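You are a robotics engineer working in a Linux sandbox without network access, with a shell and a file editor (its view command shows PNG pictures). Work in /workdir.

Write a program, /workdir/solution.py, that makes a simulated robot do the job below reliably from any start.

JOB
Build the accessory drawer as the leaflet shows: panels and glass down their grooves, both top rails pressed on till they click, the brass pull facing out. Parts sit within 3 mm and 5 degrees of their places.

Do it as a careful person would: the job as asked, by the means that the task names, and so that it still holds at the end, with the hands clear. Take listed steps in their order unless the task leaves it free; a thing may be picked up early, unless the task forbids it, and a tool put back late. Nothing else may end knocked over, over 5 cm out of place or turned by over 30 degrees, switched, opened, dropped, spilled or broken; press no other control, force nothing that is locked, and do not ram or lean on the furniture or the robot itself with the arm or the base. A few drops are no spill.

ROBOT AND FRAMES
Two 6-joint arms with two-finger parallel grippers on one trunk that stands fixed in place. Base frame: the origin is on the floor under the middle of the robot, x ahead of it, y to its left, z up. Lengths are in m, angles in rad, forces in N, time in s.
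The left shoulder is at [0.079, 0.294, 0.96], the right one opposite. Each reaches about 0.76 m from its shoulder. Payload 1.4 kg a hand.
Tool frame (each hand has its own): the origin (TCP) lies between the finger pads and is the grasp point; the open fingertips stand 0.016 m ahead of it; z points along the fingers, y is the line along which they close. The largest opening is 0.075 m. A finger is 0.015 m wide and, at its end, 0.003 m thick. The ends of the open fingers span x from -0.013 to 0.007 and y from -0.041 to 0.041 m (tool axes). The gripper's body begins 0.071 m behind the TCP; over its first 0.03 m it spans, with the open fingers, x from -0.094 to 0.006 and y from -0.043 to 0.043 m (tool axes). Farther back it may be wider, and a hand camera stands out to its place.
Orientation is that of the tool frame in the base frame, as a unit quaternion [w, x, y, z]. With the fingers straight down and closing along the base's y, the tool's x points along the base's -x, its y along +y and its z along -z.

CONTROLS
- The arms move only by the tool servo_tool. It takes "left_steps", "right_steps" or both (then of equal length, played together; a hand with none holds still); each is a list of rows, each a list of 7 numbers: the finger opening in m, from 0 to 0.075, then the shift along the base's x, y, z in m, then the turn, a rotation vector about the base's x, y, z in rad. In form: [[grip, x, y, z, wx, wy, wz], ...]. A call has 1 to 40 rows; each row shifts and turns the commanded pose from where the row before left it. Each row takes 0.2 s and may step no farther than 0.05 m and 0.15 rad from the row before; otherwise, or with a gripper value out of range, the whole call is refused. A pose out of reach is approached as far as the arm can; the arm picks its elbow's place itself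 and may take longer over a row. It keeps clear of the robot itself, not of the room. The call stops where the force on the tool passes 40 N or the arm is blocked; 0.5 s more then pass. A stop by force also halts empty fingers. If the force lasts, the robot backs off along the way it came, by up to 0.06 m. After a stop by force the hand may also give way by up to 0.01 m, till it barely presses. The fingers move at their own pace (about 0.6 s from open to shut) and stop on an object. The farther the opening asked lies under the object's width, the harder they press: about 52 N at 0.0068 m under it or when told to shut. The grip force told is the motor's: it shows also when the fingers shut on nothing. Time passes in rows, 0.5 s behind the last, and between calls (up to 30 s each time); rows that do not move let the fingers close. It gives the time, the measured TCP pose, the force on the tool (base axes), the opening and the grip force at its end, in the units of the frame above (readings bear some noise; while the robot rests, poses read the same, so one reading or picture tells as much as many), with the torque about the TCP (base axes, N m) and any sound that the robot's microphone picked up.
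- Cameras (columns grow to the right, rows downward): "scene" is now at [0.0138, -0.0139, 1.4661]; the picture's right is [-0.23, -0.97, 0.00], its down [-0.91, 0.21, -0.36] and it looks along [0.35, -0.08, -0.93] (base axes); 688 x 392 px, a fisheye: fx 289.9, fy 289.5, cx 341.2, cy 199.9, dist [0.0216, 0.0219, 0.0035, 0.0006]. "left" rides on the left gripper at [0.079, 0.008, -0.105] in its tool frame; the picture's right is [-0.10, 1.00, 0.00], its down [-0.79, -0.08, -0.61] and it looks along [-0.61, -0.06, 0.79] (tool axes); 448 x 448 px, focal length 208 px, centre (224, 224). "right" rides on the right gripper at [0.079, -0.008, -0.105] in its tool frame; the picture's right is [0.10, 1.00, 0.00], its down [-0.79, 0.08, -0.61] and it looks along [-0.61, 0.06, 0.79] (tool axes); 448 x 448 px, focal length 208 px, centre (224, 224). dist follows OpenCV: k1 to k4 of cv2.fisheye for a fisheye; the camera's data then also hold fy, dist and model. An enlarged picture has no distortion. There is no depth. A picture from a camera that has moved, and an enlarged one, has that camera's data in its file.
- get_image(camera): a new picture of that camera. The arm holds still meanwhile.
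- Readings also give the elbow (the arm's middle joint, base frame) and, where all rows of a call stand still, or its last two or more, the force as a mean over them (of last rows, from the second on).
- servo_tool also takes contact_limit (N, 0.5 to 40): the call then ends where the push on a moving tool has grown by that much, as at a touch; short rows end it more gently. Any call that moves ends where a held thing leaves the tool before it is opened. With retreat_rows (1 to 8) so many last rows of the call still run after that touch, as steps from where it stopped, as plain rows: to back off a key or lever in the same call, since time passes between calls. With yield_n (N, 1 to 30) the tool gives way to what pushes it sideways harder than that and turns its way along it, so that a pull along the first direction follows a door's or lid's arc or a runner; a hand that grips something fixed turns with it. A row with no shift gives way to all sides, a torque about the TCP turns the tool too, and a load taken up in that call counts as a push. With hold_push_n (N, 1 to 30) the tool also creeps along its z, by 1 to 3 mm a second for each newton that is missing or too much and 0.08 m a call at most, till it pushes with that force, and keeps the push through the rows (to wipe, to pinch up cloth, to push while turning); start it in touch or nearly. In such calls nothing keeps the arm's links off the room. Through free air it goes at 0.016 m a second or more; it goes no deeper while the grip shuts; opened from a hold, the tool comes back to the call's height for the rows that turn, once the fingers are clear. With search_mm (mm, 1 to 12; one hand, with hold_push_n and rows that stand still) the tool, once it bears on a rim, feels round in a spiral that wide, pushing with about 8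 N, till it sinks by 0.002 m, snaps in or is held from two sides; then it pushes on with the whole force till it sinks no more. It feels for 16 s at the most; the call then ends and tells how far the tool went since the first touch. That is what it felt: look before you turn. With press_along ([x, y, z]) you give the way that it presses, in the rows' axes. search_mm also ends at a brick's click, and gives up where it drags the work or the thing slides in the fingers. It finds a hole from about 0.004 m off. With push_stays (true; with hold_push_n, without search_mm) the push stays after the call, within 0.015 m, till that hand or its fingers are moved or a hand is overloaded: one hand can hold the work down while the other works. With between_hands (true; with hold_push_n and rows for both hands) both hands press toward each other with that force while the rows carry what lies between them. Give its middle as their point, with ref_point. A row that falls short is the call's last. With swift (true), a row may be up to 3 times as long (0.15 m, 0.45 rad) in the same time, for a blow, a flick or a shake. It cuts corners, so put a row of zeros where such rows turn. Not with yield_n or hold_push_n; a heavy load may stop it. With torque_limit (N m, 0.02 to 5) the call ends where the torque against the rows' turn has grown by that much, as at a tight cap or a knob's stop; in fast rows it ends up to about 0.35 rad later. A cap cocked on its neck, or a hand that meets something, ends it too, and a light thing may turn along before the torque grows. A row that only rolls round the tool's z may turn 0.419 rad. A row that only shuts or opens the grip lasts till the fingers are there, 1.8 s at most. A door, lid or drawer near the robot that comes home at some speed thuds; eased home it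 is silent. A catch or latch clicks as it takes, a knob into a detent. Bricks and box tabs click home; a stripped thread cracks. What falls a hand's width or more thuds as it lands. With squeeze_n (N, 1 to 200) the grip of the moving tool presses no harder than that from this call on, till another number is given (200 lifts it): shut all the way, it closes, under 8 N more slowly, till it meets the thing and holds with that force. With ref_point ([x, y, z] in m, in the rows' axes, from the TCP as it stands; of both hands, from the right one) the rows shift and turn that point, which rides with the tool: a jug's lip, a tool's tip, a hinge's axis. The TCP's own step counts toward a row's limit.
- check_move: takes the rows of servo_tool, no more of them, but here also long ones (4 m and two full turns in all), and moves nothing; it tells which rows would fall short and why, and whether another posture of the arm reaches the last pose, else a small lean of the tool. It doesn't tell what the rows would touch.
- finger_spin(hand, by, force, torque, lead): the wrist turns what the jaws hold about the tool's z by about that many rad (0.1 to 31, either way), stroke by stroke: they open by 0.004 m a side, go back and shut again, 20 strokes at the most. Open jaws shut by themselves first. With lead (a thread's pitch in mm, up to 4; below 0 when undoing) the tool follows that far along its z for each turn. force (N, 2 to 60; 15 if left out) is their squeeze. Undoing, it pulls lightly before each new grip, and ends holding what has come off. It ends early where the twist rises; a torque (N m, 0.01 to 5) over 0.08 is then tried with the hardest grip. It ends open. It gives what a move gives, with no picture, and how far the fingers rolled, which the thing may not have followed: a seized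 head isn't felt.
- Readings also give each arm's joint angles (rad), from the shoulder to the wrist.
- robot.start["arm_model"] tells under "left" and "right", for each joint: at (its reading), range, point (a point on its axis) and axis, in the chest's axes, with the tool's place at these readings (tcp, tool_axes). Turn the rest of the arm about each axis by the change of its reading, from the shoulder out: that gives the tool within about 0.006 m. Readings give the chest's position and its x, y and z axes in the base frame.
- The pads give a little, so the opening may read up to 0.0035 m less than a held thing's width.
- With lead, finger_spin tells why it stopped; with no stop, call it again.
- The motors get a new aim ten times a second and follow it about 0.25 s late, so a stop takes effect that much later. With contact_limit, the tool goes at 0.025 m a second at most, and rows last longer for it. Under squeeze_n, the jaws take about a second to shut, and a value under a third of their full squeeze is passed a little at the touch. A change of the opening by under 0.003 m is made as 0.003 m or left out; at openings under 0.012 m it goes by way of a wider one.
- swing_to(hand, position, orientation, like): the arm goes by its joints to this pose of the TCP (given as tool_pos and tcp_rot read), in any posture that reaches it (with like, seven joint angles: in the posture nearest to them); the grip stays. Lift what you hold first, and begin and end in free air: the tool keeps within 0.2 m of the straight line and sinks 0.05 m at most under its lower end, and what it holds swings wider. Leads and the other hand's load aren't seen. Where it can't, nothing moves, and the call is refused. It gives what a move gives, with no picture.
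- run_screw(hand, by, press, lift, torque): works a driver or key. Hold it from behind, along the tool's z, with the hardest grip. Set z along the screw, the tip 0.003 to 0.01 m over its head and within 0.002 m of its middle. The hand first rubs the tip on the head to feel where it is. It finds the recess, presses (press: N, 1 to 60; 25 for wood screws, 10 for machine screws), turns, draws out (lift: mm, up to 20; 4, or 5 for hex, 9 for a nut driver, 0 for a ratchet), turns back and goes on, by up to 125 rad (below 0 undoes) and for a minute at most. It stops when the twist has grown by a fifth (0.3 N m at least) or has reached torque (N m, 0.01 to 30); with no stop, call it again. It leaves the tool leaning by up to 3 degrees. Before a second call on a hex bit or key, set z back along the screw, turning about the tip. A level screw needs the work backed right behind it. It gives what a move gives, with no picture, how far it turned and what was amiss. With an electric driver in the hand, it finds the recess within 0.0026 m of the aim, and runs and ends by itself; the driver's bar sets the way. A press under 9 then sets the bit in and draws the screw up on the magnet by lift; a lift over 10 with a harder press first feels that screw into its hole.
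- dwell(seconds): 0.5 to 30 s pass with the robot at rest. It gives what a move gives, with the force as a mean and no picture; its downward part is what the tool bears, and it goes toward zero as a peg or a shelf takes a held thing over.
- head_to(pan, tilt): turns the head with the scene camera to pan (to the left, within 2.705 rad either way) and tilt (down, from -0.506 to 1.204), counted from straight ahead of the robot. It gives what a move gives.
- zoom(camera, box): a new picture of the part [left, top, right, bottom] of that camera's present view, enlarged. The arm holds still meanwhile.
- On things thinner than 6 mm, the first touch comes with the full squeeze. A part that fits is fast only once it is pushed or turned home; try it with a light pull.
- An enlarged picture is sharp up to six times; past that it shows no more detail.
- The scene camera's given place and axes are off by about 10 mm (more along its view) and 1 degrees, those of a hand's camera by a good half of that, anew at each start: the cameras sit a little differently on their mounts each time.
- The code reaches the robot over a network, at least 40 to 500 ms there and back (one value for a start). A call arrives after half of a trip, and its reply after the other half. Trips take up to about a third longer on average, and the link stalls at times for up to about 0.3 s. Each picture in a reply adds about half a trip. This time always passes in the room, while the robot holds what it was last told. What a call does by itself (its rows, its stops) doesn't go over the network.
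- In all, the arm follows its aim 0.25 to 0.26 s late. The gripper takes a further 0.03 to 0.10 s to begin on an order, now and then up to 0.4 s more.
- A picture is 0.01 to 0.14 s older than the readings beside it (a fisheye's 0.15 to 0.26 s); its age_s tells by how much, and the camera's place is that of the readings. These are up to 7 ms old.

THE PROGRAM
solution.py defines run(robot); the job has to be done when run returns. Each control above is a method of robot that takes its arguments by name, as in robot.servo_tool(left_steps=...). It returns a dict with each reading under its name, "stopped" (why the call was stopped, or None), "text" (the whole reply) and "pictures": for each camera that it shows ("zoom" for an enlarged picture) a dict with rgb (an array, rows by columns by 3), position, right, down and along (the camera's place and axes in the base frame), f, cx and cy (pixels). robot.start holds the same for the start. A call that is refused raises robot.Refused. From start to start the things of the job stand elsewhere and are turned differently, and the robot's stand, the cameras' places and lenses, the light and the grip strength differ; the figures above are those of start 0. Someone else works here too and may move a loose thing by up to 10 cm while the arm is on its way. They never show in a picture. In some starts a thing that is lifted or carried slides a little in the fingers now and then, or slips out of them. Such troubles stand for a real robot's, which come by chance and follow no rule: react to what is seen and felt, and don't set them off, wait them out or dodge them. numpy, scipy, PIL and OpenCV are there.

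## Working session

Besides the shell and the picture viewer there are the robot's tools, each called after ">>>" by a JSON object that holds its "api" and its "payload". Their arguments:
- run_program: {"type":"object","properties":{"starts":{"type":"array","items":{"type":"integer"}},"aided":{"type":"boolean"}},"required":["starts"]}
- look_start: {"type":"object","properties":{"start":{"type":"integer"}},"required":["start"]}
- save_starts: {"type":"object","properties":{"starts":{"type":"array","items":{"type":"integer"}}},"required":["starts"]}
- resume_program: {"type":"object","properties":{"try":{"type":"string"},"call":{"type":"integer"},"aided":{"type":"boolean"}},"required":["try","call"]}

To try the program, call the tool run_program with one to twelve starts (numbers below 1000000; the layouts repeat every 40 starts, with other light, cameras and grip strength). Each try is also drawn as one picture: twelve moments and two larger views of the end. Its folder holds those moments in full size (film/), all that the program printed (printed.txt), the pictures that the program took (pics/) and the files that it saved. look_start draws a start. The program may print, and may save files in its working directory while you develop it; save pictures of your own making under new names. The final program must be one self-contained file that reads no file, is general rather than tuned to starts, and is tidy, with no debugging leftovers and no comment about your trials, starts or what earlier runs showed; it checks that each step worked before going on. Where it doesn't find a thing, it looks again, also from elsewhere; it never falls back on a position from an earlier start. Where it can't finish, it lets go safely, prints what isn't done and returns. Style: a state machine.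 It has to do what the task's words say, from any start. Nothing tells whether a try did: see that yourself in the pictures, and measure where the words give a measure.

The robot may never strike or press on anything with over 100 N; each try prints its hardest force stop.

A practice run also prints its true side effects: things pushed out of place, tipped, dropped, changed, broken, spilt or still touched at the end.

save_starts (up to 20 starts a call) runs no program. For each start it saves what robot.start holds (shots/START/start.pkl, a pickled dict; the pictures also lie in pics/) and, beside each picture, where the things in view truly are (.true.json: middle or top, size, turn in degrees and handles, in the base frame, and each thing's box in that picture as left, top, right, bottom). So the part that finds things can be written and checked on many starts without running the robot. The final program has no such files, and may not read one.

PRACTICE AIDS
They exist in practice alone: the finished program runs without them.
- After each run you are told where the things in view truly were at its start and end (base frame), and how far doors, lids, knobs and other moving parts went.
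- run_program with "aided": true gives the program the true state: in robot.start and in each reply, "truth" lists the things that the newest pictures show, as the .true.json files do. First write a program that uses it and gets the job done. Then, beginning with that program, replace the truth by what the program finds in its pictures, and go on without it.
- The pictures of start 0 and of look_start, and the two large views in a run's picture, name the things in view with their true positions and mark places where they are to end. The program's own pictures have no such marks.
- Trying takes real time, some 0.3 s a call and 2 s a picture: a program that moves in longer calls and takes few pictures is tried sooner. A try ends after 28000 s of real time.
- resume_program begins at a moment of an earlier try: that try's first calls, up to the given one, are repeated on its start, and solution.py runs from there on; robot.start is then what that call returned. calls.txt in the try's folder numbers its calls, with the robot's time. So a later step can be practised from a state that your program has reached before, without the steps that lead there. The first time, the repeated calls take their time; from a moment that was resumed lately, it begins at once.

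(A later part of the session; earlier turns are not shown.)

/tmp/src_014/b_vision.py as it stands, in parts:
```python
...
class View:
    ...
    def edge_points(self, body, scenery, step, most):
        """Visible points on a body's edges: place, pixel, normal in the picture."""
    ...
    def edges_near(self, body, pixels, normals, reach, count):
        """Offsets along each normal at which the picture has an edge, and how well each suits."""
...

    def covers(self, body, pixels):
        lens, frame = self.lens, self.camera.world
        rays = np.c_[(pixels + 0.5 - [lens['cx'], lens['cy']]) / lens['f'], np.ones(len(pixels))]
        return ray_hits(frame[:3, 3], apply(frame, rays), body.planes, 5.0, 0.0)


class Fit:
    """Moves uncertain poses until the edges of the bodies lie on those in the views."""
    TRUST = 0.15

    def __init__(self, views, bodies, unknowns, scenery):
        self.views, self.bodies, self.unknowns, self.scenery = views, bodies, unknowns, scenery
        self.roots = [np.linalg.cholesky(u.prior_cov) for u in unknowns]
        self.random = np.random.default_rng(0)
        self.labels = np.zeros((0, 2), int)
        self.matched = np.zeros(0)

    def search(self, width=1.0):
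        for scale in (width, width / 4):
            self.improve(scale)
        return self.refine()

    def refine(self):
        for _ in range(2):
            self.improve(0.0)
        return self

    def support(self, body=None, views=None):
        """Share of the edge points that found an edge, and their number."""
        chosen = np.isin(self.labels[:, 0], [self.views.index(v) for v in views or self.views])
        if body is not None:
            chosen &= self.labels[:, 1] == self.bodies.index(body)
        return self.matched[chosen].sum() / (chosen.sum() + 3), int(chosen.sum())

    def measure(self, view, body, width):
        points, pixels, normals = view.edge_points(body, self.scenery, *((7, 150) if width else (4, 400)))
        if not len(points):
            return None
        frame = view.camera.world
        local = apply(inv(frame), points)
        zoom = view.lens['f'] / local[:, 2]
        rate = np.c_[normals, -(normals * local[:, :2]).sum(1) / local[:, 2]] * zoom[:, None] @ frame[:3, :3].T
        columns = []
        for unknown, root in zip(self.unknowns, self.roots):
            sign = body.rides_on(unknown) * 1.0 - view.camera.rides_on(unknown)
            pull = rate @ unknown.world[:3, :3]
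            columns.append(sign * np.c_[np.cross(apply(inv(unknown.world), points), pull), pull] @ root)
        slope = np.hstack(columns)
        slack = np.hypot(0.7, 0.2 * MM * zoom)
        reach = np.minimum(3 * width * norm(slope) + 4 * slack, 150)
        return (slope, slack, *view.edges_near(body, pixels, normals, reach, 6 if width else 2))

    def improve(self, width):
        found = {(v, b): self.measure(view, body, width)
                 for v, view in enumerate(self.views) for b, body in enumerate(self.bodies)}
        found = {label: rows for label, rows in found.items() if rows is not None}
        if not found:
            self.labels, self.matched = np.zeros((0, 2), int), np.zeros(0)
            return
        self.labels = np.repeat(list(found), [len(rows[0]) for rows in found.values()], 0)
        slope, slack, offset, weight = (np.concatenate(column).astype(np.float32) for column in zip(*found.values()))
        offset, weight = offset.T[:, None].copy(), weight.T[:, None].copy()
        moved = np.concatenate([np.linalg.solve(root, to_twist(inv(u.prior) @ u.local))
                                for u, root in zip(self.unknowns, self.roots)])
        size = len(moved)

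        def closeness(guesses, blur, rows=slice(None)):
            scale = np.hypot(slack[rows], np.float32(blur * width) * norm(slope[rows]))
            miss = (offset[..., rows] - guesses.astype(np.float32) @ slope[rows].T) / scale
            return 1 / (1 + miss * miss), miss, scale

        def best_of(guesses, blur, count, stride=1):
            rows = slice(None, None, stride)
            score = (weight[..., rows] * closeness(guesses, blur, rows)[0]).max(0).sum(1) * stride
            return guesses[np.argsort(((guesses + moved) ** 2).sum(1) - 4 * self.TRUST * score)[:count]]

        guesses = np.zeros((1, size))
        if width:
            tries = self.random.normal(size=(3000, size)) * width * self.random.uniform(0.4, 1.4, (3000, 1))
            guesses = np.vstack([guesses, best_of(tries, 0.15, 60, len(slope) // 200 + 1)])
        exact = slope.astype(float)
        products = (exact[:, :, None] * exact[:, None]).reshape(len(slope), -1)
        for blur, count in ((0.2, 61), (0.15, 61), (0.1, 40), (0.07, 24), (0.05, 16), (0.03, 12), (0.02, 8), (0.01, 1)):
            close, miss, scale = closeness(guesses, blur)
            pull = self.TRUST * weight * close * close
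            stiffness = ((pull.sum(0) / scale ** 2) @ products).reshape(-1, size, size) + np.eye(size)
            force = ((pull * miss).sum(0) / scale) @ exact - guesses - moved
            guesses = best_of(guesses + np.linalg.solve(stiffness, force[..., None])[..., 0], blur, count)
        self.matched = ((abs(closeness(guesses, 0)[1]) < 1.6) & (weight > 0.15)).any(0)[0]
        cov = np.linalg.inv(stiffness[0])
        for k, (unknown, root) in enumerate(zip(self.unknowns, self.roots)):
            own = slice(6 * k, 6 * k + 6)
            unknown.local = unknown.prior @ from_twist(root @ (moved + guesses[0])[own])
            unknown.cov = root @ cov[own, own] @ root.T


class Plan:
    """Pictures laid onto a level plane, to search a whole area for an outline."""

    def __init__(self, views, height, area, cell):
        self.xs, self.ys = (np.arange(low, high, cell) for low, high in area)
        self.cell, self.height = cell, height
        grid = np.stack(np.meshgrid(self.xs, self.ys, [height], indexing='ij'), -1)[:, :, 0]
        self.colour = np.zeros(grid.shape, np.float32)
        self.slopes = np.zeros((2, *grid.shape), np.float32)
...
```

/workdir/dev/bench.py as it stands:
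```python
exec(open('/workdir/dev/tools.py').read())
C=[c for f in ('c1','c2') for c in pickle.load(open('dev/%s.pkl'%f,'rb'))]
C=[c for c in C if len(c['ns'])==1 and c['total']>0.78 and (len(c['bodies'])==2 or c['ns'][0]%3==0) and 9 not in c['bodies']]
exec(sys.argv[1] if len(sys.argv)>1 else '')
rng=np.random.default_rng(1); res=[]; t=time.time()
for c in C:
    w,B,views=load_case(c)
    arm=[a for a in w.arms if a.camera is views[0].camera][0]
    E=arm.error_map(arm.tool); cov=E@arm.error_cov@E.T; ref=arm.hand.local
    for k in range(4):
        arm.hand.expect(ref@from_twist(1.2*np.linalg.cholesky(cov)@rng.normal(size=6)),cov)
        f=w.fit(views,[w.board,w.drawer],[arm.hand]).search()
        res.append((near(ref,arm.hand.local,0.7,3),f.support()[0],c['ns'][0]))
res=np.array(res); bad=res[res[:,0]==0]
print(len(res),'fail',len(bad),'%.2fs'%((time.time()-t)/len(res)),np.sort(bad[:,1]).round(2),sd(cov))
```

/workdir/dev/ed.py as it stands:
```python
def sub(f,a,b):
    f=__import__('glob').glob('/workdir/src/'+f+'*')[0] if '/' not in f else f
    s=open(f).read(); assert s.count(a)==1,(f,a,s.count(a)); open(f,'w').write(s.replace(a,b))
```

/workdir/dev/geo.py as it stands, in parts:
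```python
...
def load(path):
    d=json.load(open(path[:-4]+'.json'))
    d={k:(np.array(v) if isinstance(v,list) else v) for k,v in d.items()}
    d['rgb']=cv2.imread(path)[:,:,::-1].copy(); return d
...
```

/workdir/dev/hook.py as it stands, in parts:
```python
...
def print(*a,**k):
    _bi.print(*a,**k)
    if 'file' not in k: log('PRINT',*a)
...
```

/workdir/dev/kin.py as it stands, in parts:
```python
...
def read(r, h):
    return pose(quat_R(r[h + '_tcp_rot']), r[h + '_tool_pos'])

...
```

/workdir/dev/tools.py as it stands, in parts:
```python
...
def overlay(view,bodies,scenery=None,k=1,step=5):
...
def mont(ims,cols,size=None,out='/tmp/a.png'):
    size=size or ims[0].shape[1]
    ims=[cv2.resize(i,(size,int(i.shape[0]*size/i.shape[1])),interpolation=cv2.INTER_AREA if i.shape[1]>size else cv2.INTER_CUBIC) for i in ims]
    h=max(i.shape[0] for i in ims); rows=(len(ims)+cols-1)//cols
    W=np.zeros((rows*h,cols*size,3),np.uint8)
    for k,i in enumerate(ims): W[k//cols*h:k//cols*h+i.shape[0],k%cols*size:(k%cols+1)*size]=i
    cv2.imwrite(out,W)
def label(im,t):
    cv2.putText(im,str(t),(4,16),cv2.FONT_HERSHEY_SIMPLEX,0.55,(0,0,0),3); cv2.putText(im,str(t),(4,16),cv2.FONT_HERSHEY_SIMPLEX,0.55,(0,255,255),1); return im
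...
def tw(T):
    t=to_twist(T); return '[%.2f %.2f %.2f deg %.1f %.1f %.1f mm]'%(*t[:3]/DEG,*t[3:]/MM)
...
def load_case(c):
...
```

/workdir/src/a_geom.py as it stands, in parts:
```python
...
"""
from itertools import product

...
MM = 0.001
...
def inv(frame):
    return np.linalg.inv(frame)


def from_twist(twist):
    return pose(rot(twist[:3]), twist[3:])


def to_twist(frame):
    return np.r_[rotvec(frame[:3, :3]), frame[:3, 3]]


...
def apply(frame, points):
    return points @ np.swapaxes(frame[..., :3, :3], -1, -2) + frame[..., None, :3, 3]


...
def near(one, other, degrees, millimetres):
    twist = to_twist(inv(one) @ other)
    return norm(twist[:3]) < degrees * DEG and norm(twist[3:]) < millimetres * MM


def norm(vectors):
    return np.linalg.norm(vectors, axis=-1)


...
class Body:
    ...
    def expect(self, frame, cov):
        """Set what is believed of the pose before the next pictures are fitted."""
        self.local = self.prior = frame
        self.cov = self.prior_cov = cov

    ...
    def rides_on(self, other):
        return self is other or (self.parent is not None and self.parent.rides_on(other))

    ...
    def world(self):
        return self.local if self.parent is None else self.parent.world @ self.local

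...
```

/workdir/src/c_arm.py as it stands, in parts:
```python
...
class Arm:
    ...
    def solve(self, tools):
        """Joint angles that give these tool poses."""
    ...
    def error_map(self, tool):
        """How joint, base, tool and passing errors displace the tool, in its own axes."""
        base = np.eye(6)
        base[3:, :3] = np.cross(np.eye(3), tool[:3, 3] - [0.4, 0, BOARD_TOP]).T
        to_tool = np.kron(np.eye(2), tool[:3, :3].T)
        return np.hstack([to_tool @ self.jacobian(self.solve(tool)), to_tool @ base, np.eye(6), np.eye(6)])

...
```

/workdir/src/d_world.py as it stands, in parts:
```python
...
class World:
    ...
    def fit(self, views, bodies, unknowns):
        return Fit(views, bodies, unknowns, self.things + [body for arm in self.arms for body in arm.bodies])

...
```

```bash
cd /workdir && cp -r src /tmp/src_015 && cat > /tmp/e.py <<'E'
exec(open('dev/ed.py').read())
s=open('src/b_vision.py').read()
a=s.index('class Fit:'); b=s.index('class Plan:')
new='''class Fit:
    """Moves uncertain poses until the edges of the bodies lie on those in the views.

    A guess is a change of all unknown poses, counted in their standard deviations.
    """
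    TRUST = 0.15
    NTRY, KEEP, ROUNDS, LEAPS, GOOD = 12000, 300, 4, 3, 0.9

    def __init__(self, views, bodies, unknowns, scenery):
        self.views, self.bodies, self.unknowns, self.scenery = views, bodies, unknowns, scenery
        self.roots = [np.linalg.cholesky(u.prior_cov) for u in unknowns]
        self.size = 6 * len(unknowns)
        self.random = np.random.default_rng(0)
        self.labels = np.zeros((0, 2), int)
        self.matched = np.zeros(0)

    @property
    def moved(self):
        return np.concatenate([np.linalg.solve(root, to_twist(inv(u.prior) @ u.local))
                               for u, root in zip(self.unknowns, self.roots)])

    def move(self, guess):
        for unknown, root, own in zip(self.unknowns, self.roots, guess.reshape(-1, 6)):
            unknown.local = unknown.prior @ from_twist(root @ own)

    def support(self, body=None, views=None):
        """Share of the edge points that found an edge, and their number."""
        chosen = np.isin(self.labels[:, 0], [self.views.index(v) for v in views or self.views])
        if body is not None:
            chosen &= self.labels[:, 1] == self.bodies.index(body)
        return self.matched[chosen].sum() / (chosen.sum() + 3), int(chosen.sum())

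    def merit(self):
        return self.support()[0] - 0.001 * (self.moved ** 2).sum()

    def refine(self, *widths):
        for width in (*widths, 0.0, 0.0):
            self.improve(width)
        return self

    def search(self):
        """Settle on the nearest good fit; if it leaves much unexplained, try farther ones."""
        results = [(self.refine(1.0, 0.25).merit(), self.moved)]
        if self.support()[0] > self.GOOD:
            return self
        for guess in self.leaps():
            self.move(guess)
            results.append((self.refine(0.1).merit(), self.moved))
        self.move(max(results, key=lambda result: result[0])[1])
        return self.refine()

    def slope(self, view, body, points, directions):
        """How far the points go along these directions in the picture for each part of a guess."""
        frame = view.camera.world
        local = apply(inv(frame), points)
        zoom = view.lens['f'] / local[:, 2]
        rate = np.c_[directions, -(directions * local[:, :2]).sum(1) / local[:, 2]] * zoom[:, None] @ frame[:3, :3].T
        columns = []
        for unknown, root in zip(self.unknowns, self.roots):
            sign = body.rides_on(unknown) * 1.0 - view.camera.rides_on(unknown)
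            pull = rate @ unknown.world[:3, :3]
            columns.append(sign * np.c_[np.cross(apply(inv(unknown.world), points), pull), pull] @ root)
        return np.hstack(columns), np.hypot(0.7, 0.2 * MM * zoom)

    def gather(self, step, most, columns_of):
        """For all edge points: their slope across the edge, their slack, and the given columns."""
        found = {}
        for (v, view), (b, body) in product(enumerate(self.views), enumerate(self.bodies)):
            points, pixels, normals = view.edge_points(body, self.scenery, step, most)
            if len(points):
                slope, slack = self.slope(view, body, points, normals)
                found[v, b] = (slope, slack, *columns_of(view, body, points, pixels, normals, norm(slope), slack))
        self.labels = np.repeat(list(found), [len(rows[0]) for rows in found.values()], 0).reshape(-1, 2)
        self.matched = np.zeros(len(self.labels))
        return [np.concatenate(column).astype(np.float32) for column in zip(*found.values())]

    def scatter(self, count):
        return self.random.normal(size=(count, self.size)) * self.random.uniform(0.4, 1.5, (count, 1))

    def pulled(self, guesses, slope, grip, miss):
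        """The guesses after one step toward edges that hold each point with `grip` and lie `miss` away."""
        exact = slope.astype(float)
        products = (exact[:, :, None] * exact[:, None]).reshape(len(slope), -1)
        stiffness = self.TRUST * (grip @ products).reshape(-1, self.size, self.size) + np.eye(self.size)
        force = self.TRUST * (grip * miss) @ exact - guesses
        return guesses + np.linalg.solve(stiffness, force[..., None])[..., 0], stiffness

    def best_of(self, guesses, scores, count):
        return guesses[np.argsort((guesses ** 2).sum(1) - 4 * self.TRUST * scores)[:count]]

    def improve(self, width):
        """Look for edges across the model's edges, `width` standard deviations wide, and move onto them."""
        def columns_of(view, body, points, pixels, normals, sway, slack):
            return view.edges_near(body, pixels, normals, np.minimum(3 * width * sway + 4 * slack, 150), 6 if width else 2)

        columns = self.gather(*((7, 150) if width else (4, 400)), columns_of)
        if not columns:
            return
        slope, slack, offset, weight = columns
        offset, weight = offset.T[:, None].copy(), weight.T[:, None].copy()
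        start = self.moved

        def closeness(guesses, blur, rows=slice(None)):
            scale = np.hypot(slack[rows], np.float32(blur * width) * norm(slope[rows]))
            miss = offset[..., rows] - (guesses - start).astype(np.float32) @ slope[rows].T
            return 1 / (1 + (miss / scale) ** 2), miss, scale

        def scores(guesses, blur, stride=1):
            rows = slice(None, None, stride)
            return (weight[..., rows] * closeness(guesses, blur, rows)[0]).max(0).sum(1) * stride

        guesses = start[None]
        if width:
            tries = start + width * self.scatter(3000)
            guesses = np.vstack([guesses, self.best_of(tries, scores(tries, 0.15, len(slope) // 200 + 1), 60)])
        for blur, count in ((0.2, 61), (0.15, 61), (0.1, 40), (0.07, 24), (0.05, 16), (0.03, 12), (0.02, 8), (0.01, 1)):
            close, miss, scale = closeness(guesses, blur)
            grip = weight * (close / scale) ** 2 + 1e-12
            guesses, stiffness = self.pulled(guesses, slope, grip.sum(0), (grip * miss).sum(0) / grip.sum(0))
            guesses = self.best_of(guesses, scores(guesses, blur), count)
        self.matched = ((abs(closeness(guesses, 0)[1]) < 1.6 * slack) & (weight > 0.15)).any(0)[0]
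        self.move(guesses[0])
        cov = inv(stiffness[0])
        for k, (unknown, root) in enumerate(zip(self.unknowns, self.roots)):
            unknown.cov = root @ cov[6 * k:6 * k + 6, 6 * k:6 * k + 6] @ root.T

    def leaps(self):
        """A few unlike guesses, from all that the doubts allow, that bring the model near edges of its own direction."""
        def columns_of(view, body, points, pixels, normals, sway, slack):
            ways = [self.slope(view, body, points, np.tile(axis, (len(points), 1)))[0] for axis in np.eye(2)]
            return pixels, normals, np.stack(ways, 1)

        self.move(np.zeros(self.size))
        columns = self.gather(9, 110 // len(self.views), columns_of)
        if not columns:
            return []
        slope, slack, pixels, normals, ways = columns
        facing = np.round(np.arctan2(normals[:, 1], normals[:, 0]) * 8 / np.pi).astype(int) % 8
        shares = [self.labels[:, 0] == v for v in range(len(self.views))]
        pixels, normals = pixels @ np.complex64([1, 1j]), normals @ np.complex64([1, -1j])
        ways = ways.reshape(-1, self.size).T

        def closeness(guesses, blur):
            spots = pixels + (guesses.astype(np.float32) @ ways).view(np.complex64)
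            gaps = np.hstack([view.to_edge(spots[:, own], facing[own]) for view, own in zip(self.views, shares)])
            scale = np.hypot(1.5 * slack, np.float32(blur) * norm(slope))
            return 1 / (1 + (gaps.real ** 2 + gaps.imag ** 2) / scale ** 2), gaps, scale

        def best(guesses, blur, count):
            scores = np.concatenate([closeness(some, blur)[0].sum(1) for some in np.array_split(guesses, 8)])
            return self.best_of(guesses, 4 * scores, count)

        def unlike(guesses, count):
            shifts, kept = guesses @ (slope / slack[:, None]).T, []
            while len(guesses) and len(kept) < count:
                kept.append(guesses[0])
                far = ((shifts - shifts[0]) ** 2).mean(1) > 9
                guesses, shifts = guesses[far], shifts[far]
            return np.array(kept)

        leaders, tries = np.zeros((1, self.size)), self.scatter(self.NTRY)
        for _ in range(self.ROUNDS):
            guesses = best(tries, 0.15, self.KEEP)
            for blur in (0.3, 0.2, 0.2, 0.15, 0.1, 0.1, 0.05):
                close, gaps, scale = closeness(guesses, blur)
                guesses = self.pulled(guesses, slope, 4 * (close / scale) ** 2, (gaps * normals).real)[0]
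            leaders = unlike(best(np.vstack([leaders, guesses]), 0.0, None), 10)
            tries = np.repeat(leaders, 200, 0) + 0.5 * self.scatter(200 * len(leaders))
        return leaders[:self.LEAPS]


'''
open('src/b_vision.py','w').write(s[:a]+new+s[b:])
sub('b_','''    def covers(self, body, pixels):''','''    @cached_property
    def nearest_edges(self):
        """For eight directions and for every pixel, the nearest edge pixel that faces that way."""
        gx, gy = self.slopes
        doubled = (gx * gx - gy * gy + 2j * gx * gy).sum(2)
        way = 20 * np.sqrt(doubled)
        edges = cv2.Canny(way.real.astype(np.int16), way.imag.astype(np.int16), 25 * self.grain, 50 * self.grain, L2gradient=True) > 0
        facing = np.angle(cv2.blur(doubled.real, (3, 3)) + 1j * cv2.blur(doubled.imag, (3, 3)))
        maps = []
        for k in range(8):
            mask = edges & (np.cos(facing - np.float32(k * np.pi / 4)) > 0.8)
            labels = cv2.distanceTransformWithLabels(np.uint8(~mask), cv2.DIST_L2, 5, labelType=cv2.DIST_LABEL_PIXEL)[1]
            labels[[0, -1]] = labels[:, [0, -1]] = 0
            maps.append(np.complex64(np.r_[1e4, np.argwhere(mask) @ [1j, 1]])[labels])
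        return np.array(maps)

    def to_edge(self, spots, facing):
        """The way from each spot to the nearest edge that faces as given; pixels are complex numbers here."""
        x, y = (np.clip(part + 0.5, 0, size - 1).astype(int) for part, size in zip((spots.real, spots.imag), self.size))
        return self.nearest_edges[facing, y, x] - spots

    def covers(self, body, pixels):''')
sub('a_','from itertools import product','from functools import cached_property\nfrom itertools import product')
E
python3 /tmp/e.py; sed -i 's/res.append((near(ref,arm.hand.local,0.7,3),/res.append((near(ref,arm.hand.local,0.7,3) or f.support()[0]>s0-0.02,/; s/^    for k in range(4):/    arm.hand.expect(ref,cov); s0=w.fit(views,[w.board,w.drawer],[arm.hand]).refine().support()[0]\n    for k in range(3):/' dev/bench.py; export OMP_NUM_THREADS=1 OPENBLAS_NUM_THREADS=1; python3 dev/bench.py "Fit.GOOD=0" | cut -c1-100 | head -1 & python3 dev/bench.py; wait
```

```text
252 fail 123 0.08s [0.21 0.22 0.24 0.26 0.27 0.28 0.28 0.3  0.31 0.31 0.33 0.33 0.34 0.34 0.34 0.35 
252 fail 33 0.27s [0.46 0.46 0.5  0.51 0.54 0.62 0.63 0.67 0.67 0.67 0.69 0.69 0.71 0.72 0.72 0.72 0.73 0.74 0.75 0.75 0.75 0.76 0.79 0.79 0.8  0.8  0.81 0.81 0.82 0.85 0.86 0.87 0.94] <2.34 2.31 2.76 deg 10.00 10.42 5.60 mm>
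```

```bash
cd /workdir && cat > dev/bench.py <<'E'
exec(open('/workdir/dev/tools.py').read())
C=[c for f in ('c1','c2') for c in pickle.load(open('dev/%s.pkl'%f,'rb'))]
C=[c for c in C if len(c['ns'])==1 and c['total']>0.78 and (len(c['bodies'])==2 or c['ns'][0]%3==0) and 9 not in c['bodies']]
V=0
exec(sys.argv[1] if len(sys.argv)>1 else '')
rng=np.random.default_rng(1); res=[]; t=time.time(); IM=[]
for c in C:
    w,B,views=load_case(c)
    arm=[a for a in w.arms if a.camera is views[0].camera][0]
    E=arm.error_map(arm.tool); cov=E@arm.error_cov@E.T; ref=arm.hand.local
    arm.hand.expect(ref,cov); f=w.fit(views,[w.board,w.drawer],[arm.hand]).refine(); s0,n0=f.support(); ref=arm.hand.local; shown=0
    for k in range(3):
        z=1.2*rng.normal(size=6)
        arm.hand.expect(ref@from_twist(np.linalg.cholesky(cov)@z),cov)
        f=w.fit(views,[w.board,w.drawer],[arm.hand]).search()
        ok=near(ref,arm.hand.local,0.7,3)
        res.append((ok or f.support()[0]>s0-0.02,f.support()[0],ok))
        if not ok and V:
            print(c['d'][-6:],c['ns'],'ref %.2f/%d got %.2f/%d'%(s0,n0,*f.support()),'z %.1f'%norm(z),tw(inv(ref)@arm.hand.local))
            if not shown and not res[-1][0]: IM.append(label(overlay(views[0],f.bodies,f.scenery,step=7),'%s %s'%(c['d'][-2:],c['ns']))); shown=1
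res=np.array(res); bad=res[res[:,0]==0]
print(sys.argv[1:],len(res),'fail',len(bad),'off',int((res[:,2]==0).sum()),'%.2fs'%((time.time()-t)/len(res)),np.sort(bad[:,1]).round(2)[::3])
if IM: mont(IM[:12],4,360)
E
export OMP_NUM_THREADS=1 OPENBLAS_NUM_THREADS=1; python3 dev/bench.py V=1 | cut -c1-120 | tail -42
```

```text
start7 [255] ref 0.76/789 got 0.51/800 z 3.6 [-0.14 1.83 -0.34 deg -2.1 -1.5 -5.6 mm]
start7 [457] ref 0.80/436 got 0.79/437 z 3.7 [-0.30 -0.65 -0.08 deg -1.8 0.7 5.0 mm]
start7 [465] ref 0.81/395 got 0.81/394 z 3.7 [-0.28 -0.30 -0.06 deg -2.4 1.1 4.1 mm]
start7 [468] ref 0.91/383 got 0.73/396 z 4.0 [0.53 0.68 0.02 deg 4.9 0.8 -10.5 mm]
start1 [24] ref 0.88/703 got 0.60/678 z 4.8 [-0.58 0.80 0.08 deg -3.5 -1.4 7.5 mm]
start1 [170] ref 0.85/452 got 0.85/447 z 2.8 [0.35 -0.37 0.26 deg 2.4 1.9 -1.0 mm]
start1 [170] ref 0.85/452 got 0.83/458 z 3.0 [-0.59 0.40 -0.28 deg -2.5 -2.8 0.8 mm]
start1 [170] ref 0.85/452 got 0.81/447 z 4.0 [0.48 0.35 -0.51 deg -2.0 2.7 -2.1 mm]
start1 [246] ref 0.83/250 got 0.73/256 z 3.5 [-1.10 -0.81 -0.87 deg -2.1 1.0 6.2 mm]
start1 [261] ref 0.82/294 got 0.80/293 z 2.6 [0.34 0.61 -0.10 deg -2.1 1.4 -0.5 mm]
start1 [261] ref 0.82/294 got 0.82/295 z 2.5 [-0.26 -0.03 -0.77 deg 1.0 -0.7 3.4 mm]
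start1 [261] ref 0.82/294 got 0.83/293 z 3.0 [0.29 0.19 -0.90 deg 0.1 1.5 2.1 mm]
start1 [306] ref 0.88/308 got 0.85/300 z 3.6 [0.72 0.02 0.31 deg -0.9 0.5 1.8 mm]
start1 [358] ref 0.79/367 got 0.72/370 z 3.3 [-1.40 0.78 -0.02 deg 0.1 0.1 -10.0 mm]
start1 [358] ref 0.79/367 got 0.67/371 z 2.9 [-1.54 -0.59 -0.22 deg 1.6 -0.9 -6.1 mm]
start1 [358] ref 0.79/367 got 0.69/371 z 3.2 [2.76 -0.17 0.17 deg 0.9 3.9 -0.2 mm]
start1 [372] ref 0.78/406 got 0.63/420 z 3.5 [2.43 -0.08 -0.02 deg 1.9 5.6 -8.3 mm]
start1 [372] ref 0.78/406 got 0.73/413 z 4.6 [-1.96 1.46 0.18 deg -1.0 0.2 -14.6 mm]
start1 [387] ref 0.79/403 got 0.76/406 z 2.4 [-1.16 1.33 -0.02 deg -1.4 -1.1 -4.3 mm]
start1 [387] ref 0.79/403 got 0.75/416 z 3.5 [-1.13 0.61 0.04 deg -0.3 0.1 -7.7 mm]
start1 [402] ref 0.78/406 got 0.75/411 z 2.4 [-1.95 1.20 0.06 deg -1.3 -1.0 -7.9 mm]
start1 [405] ref 0.76/345 got 0.75/351 z 2.9 [0.78 -0.43 0.05 deg 1.3 1.5 -3.4 mm]
start1 [426] ref 0.79/367 got 0.69/371 z 2.9 [3.83 -0.95 0.31 deg 1.2 4.3 4.1 mm]
start1 [426] ref 0.79/367 got 0.67/376 z 3.3 [1.83 -0.60 0.07 deg 2.4 4.0 -6.1 mm]
start3 [33] ref 0.85/401 got 0.88/418 z 3.6 [-1.40 -0.19 0.42 deg 1.4 -3.8 5.5 mm]
start3 [39] ref 0.87/417 got 0.91/321 z 2.4 [-0.74 -0.13 0.25 deg 1.7 -3.3 1.1 mm]
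start3 [270] ref 0.96/344 got 0.85/416 z 3.7 [0.96 -0.09 0.44 deg -2.1 0.6 3.5 mm]
start3 [270] ref 0.96/344 got 0.86/415 z 3.1 [0.93 -0.11 0.45 deg -2.1 0.6 3.5 mm]
start3 [342] ref 0.92/521 got 0.92/563 z 2.1 [0.92 -0.16 0.11 deg 0.2 1.1 3.7 mm]
start3 [441] ref 0.80/532 got 0.67/536 z 4.6 [-1.88 0.46 -0.17 deg -1.4 -4.6 4.8 mm]
start3 [522] ref 0.87/461 got 0.72/462 z 4.1 [-0.29 -0.28 -0.12 deg 8.2 -0.9 -7.7 mm]
start3 [522] ref 0.87/461 got 0.87/455 z 2.9 [-1.30 -0.11 -0.20 deg 1.2 -2.7 -4.3 mm]
start3 [522] ref 0.87/461 got 0.63/545 z 4.7 [5.56 -0.21 0.02 deg 10.5 12.3 -11.5 mm]
start3 [576] ref 0.90/378 got 0.89/359 z 2.7 [-0.96 0.53 -0.10 deg 0.0 -0.7 2.7 mm]
start3 [600] ref 0.87/388 got 0.77/400 z 2.7 [-0.84 -2.00 -0.09 deg 8.2 -0.8 -1.7 mm]
start3 [600] ref 0.87/388 got 0.80/394 z 3.3 [-1.50 -1.34 -0.23 deg 1.8 -1.3 -0.2 mm]
start3 [624] ref 0.79/375 got 0.79/380 z 2.8 [-1.35 0.08 -0.16 deg 6.8 -1.2 -1.8 mm]
start3 [624] ref 0.79/375 got 0.78/363 z 2.9 [-0.50 1.91 -0.11 deg -0.4 -0.5 -0.2 mm]
start3 [648] ref 0.82/376 got 0.83/364 z 1.2 [-0.38 1.86 -0.09 deg -0.2 -0.4 0.1 mm]
start3 [648] ref 0.82/376 got 0.83/364 z 3.1 [-0.44 1.86 -0.10 deg -0.3 -0.4 -0.1 mm]
start3 [669] ref 0.87/454 got 0.53/566 z 5.1 [5.00 0.21 -0.08 deg 18.7 10.8 -10.2 mm]
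['V=1'] 252 fail 31 off 52 0.29s [0.47 0.53 0.63 0.67 0.72 0.72 0.73 0.75 0.77 0.81 0.86]
```

View /tmp/a.png

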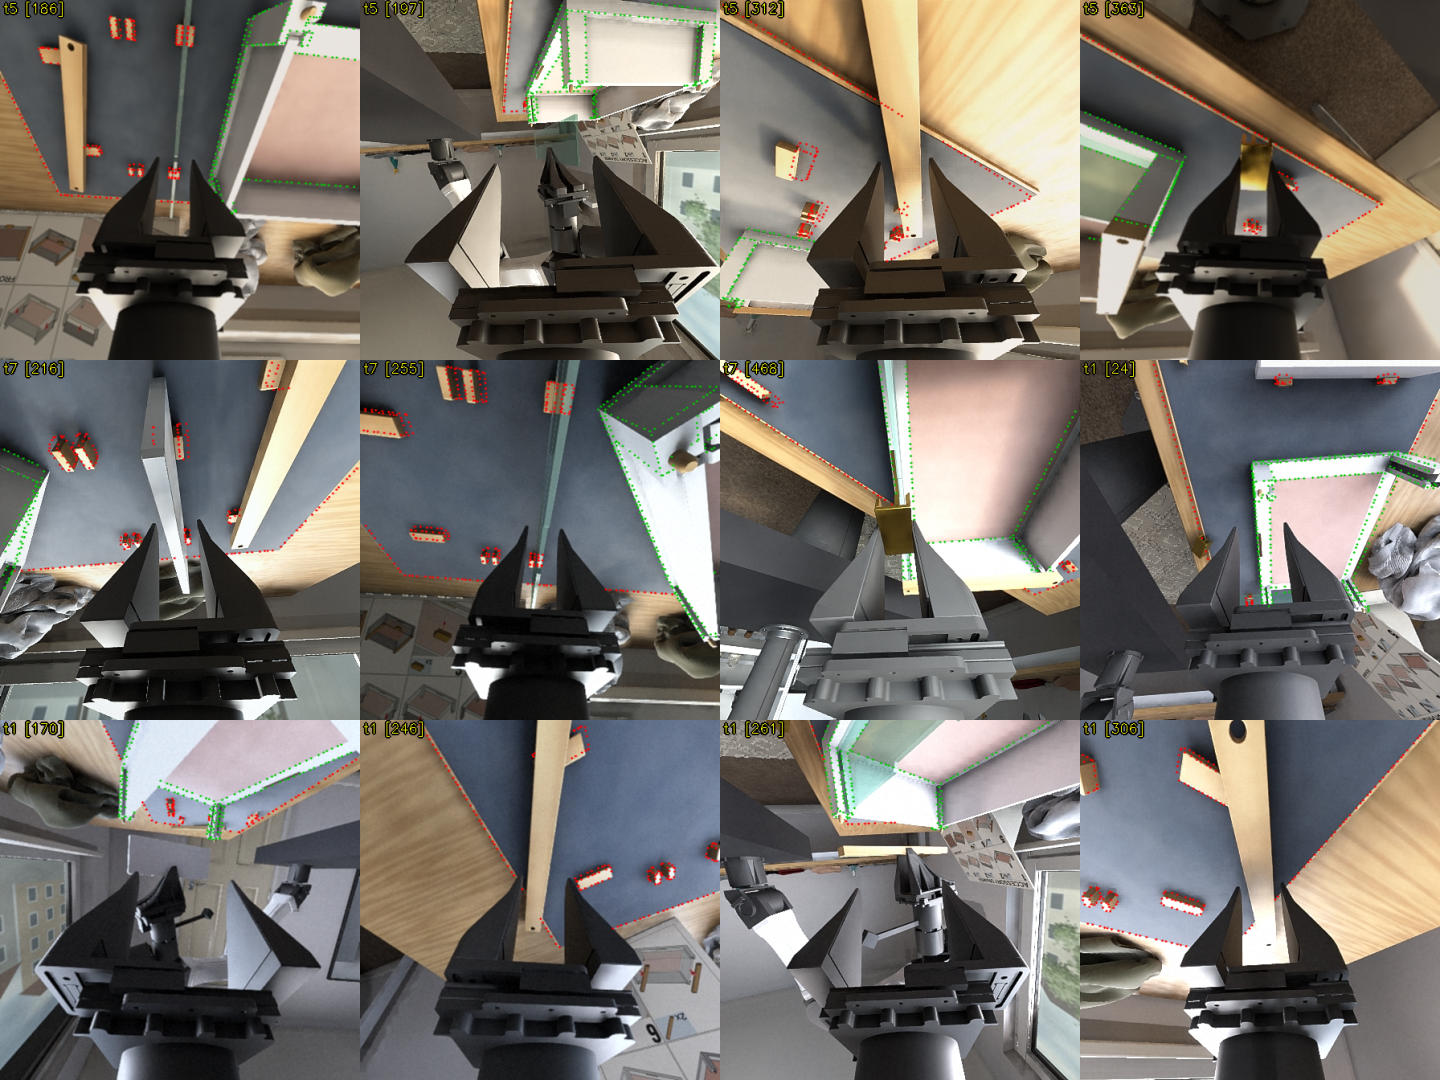

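```bash
cd /workdir && cat > /tmp/e.py <<'E'
exec(open('dev/ed.py').read())
sub('b_','''        results = [(self.refine(1.0, 0.25).merit(), self.moved)]
        if self.support()[0] > self.GOOD:
            return self
        for guess in self.leaps():
            self.move(guess)
            results.append((self.refine(0.1).merit(), self.moved))
        self.move(max(results, key=lambda result: result[0])[1])
        return self.refine()
''','''        merit, best = self.refine(1.0, 0.25).merit(), self.moved
        for round_ in range(3):
            if merit > self.GOOD:
                break
            before = merit
            self.move(best * (round_ > 0))
            for guess in self.leaps(self.W2 if round_ else 1.0):
                self.move(guess)
                if self.refine(*self.RW).merit() > merit:
                    merit, best = self.merit(), self.moved
            self.move(best)
            if round_ and merit < before + 0.02:
                break
        return self.refine()
''')
sub('b_','def leaps(self):','def leaps(self, width):')
sub('b_','''        self.move(np.zeros(self.size))
        columns = self.gather(9, 110 // len''','''        start = self.moved
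        columns = self.gather(9, self.PTS // len''')
sub('b_','spots = pixels + (guesses.astype(np.float32) @ ways)','spots = pixels + ((guesses - start).astype(np.float32) @ ways)')
sub('b_','np.hypot(1.5 * slack, np.float32(blur) * norm(slope))','np.hypot(1.5 * slack, np.float32(blur * width) * norm(slope))')
sub('b_','leaders, tries = np.zeros((1, self.size)), self.scatter(self.NTRY)','leaders, tries = start[None], start + width * self.scatter(self.NTRY)')
sub('b_','+ 0.5 * self.scatter(200','+ 0.5 * width * self.scatter(200')
sub('b_','GOOD = 12000, 300, 4, 3, 0.9','GOOD, W2, RW, PTS = 12000, 300, 4, 3, 0.9, 0.5, (0.1,), 110')
E
python3 /tmp/e.py; sed -i 's/w.fit(views,\[w.board,w.drawer\],/w.fit(views,[w.board,w.drawer]+[p for p in w.parts if p.done],/g' dev/bench.py; export OMP_NUM_THREADS=1 OPENBLAS_NUM_THREADS=1
(python3 dev/bench.py;  python3 dev/bench.py "Fit.NTRY,Fit.KEEP,Fit.ROUNDS=6000,200,2")  & python3 dev/bench.py "Fit.RW=(0.25,0.08)"; python3 dev/bench.py "Fit.NTRY,Fit.KEEP,Fit.ROUNDS,Fit.LEAPS=6000,200,3,2"; wait
```

```text
['Fit.NTRY,Fit.KEEP,Fit.ROUNDS=6000,200,2'] 252 fail 6 off 20 0.57s [0.42 0.77]
['Fit.RW=(0.25,0.08)'] 252 fail 3 off 13 0.82s [0.69]
['Fit.NTRY,Fit.KEEP,Fit.ROUNDS,Fit.LEAPS=6000,200,3,2'] 252 fail 5 off 19 0.50s [0.37 0.77]Traceback (most recent call last):
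  File "/workdir/dev/bench.py", line 1, in <module>
    exec(open('/workdir/dev/tools.py').read())
    ~~~~^^^^^^^^^^^^^^^^^^^^^^^^^^^^^^^^^^^^^^
  File "<string>", line 3, in <module>
FileNotFoundError: [Errno 2] No such file or directory: '/tmp/a.png'
```

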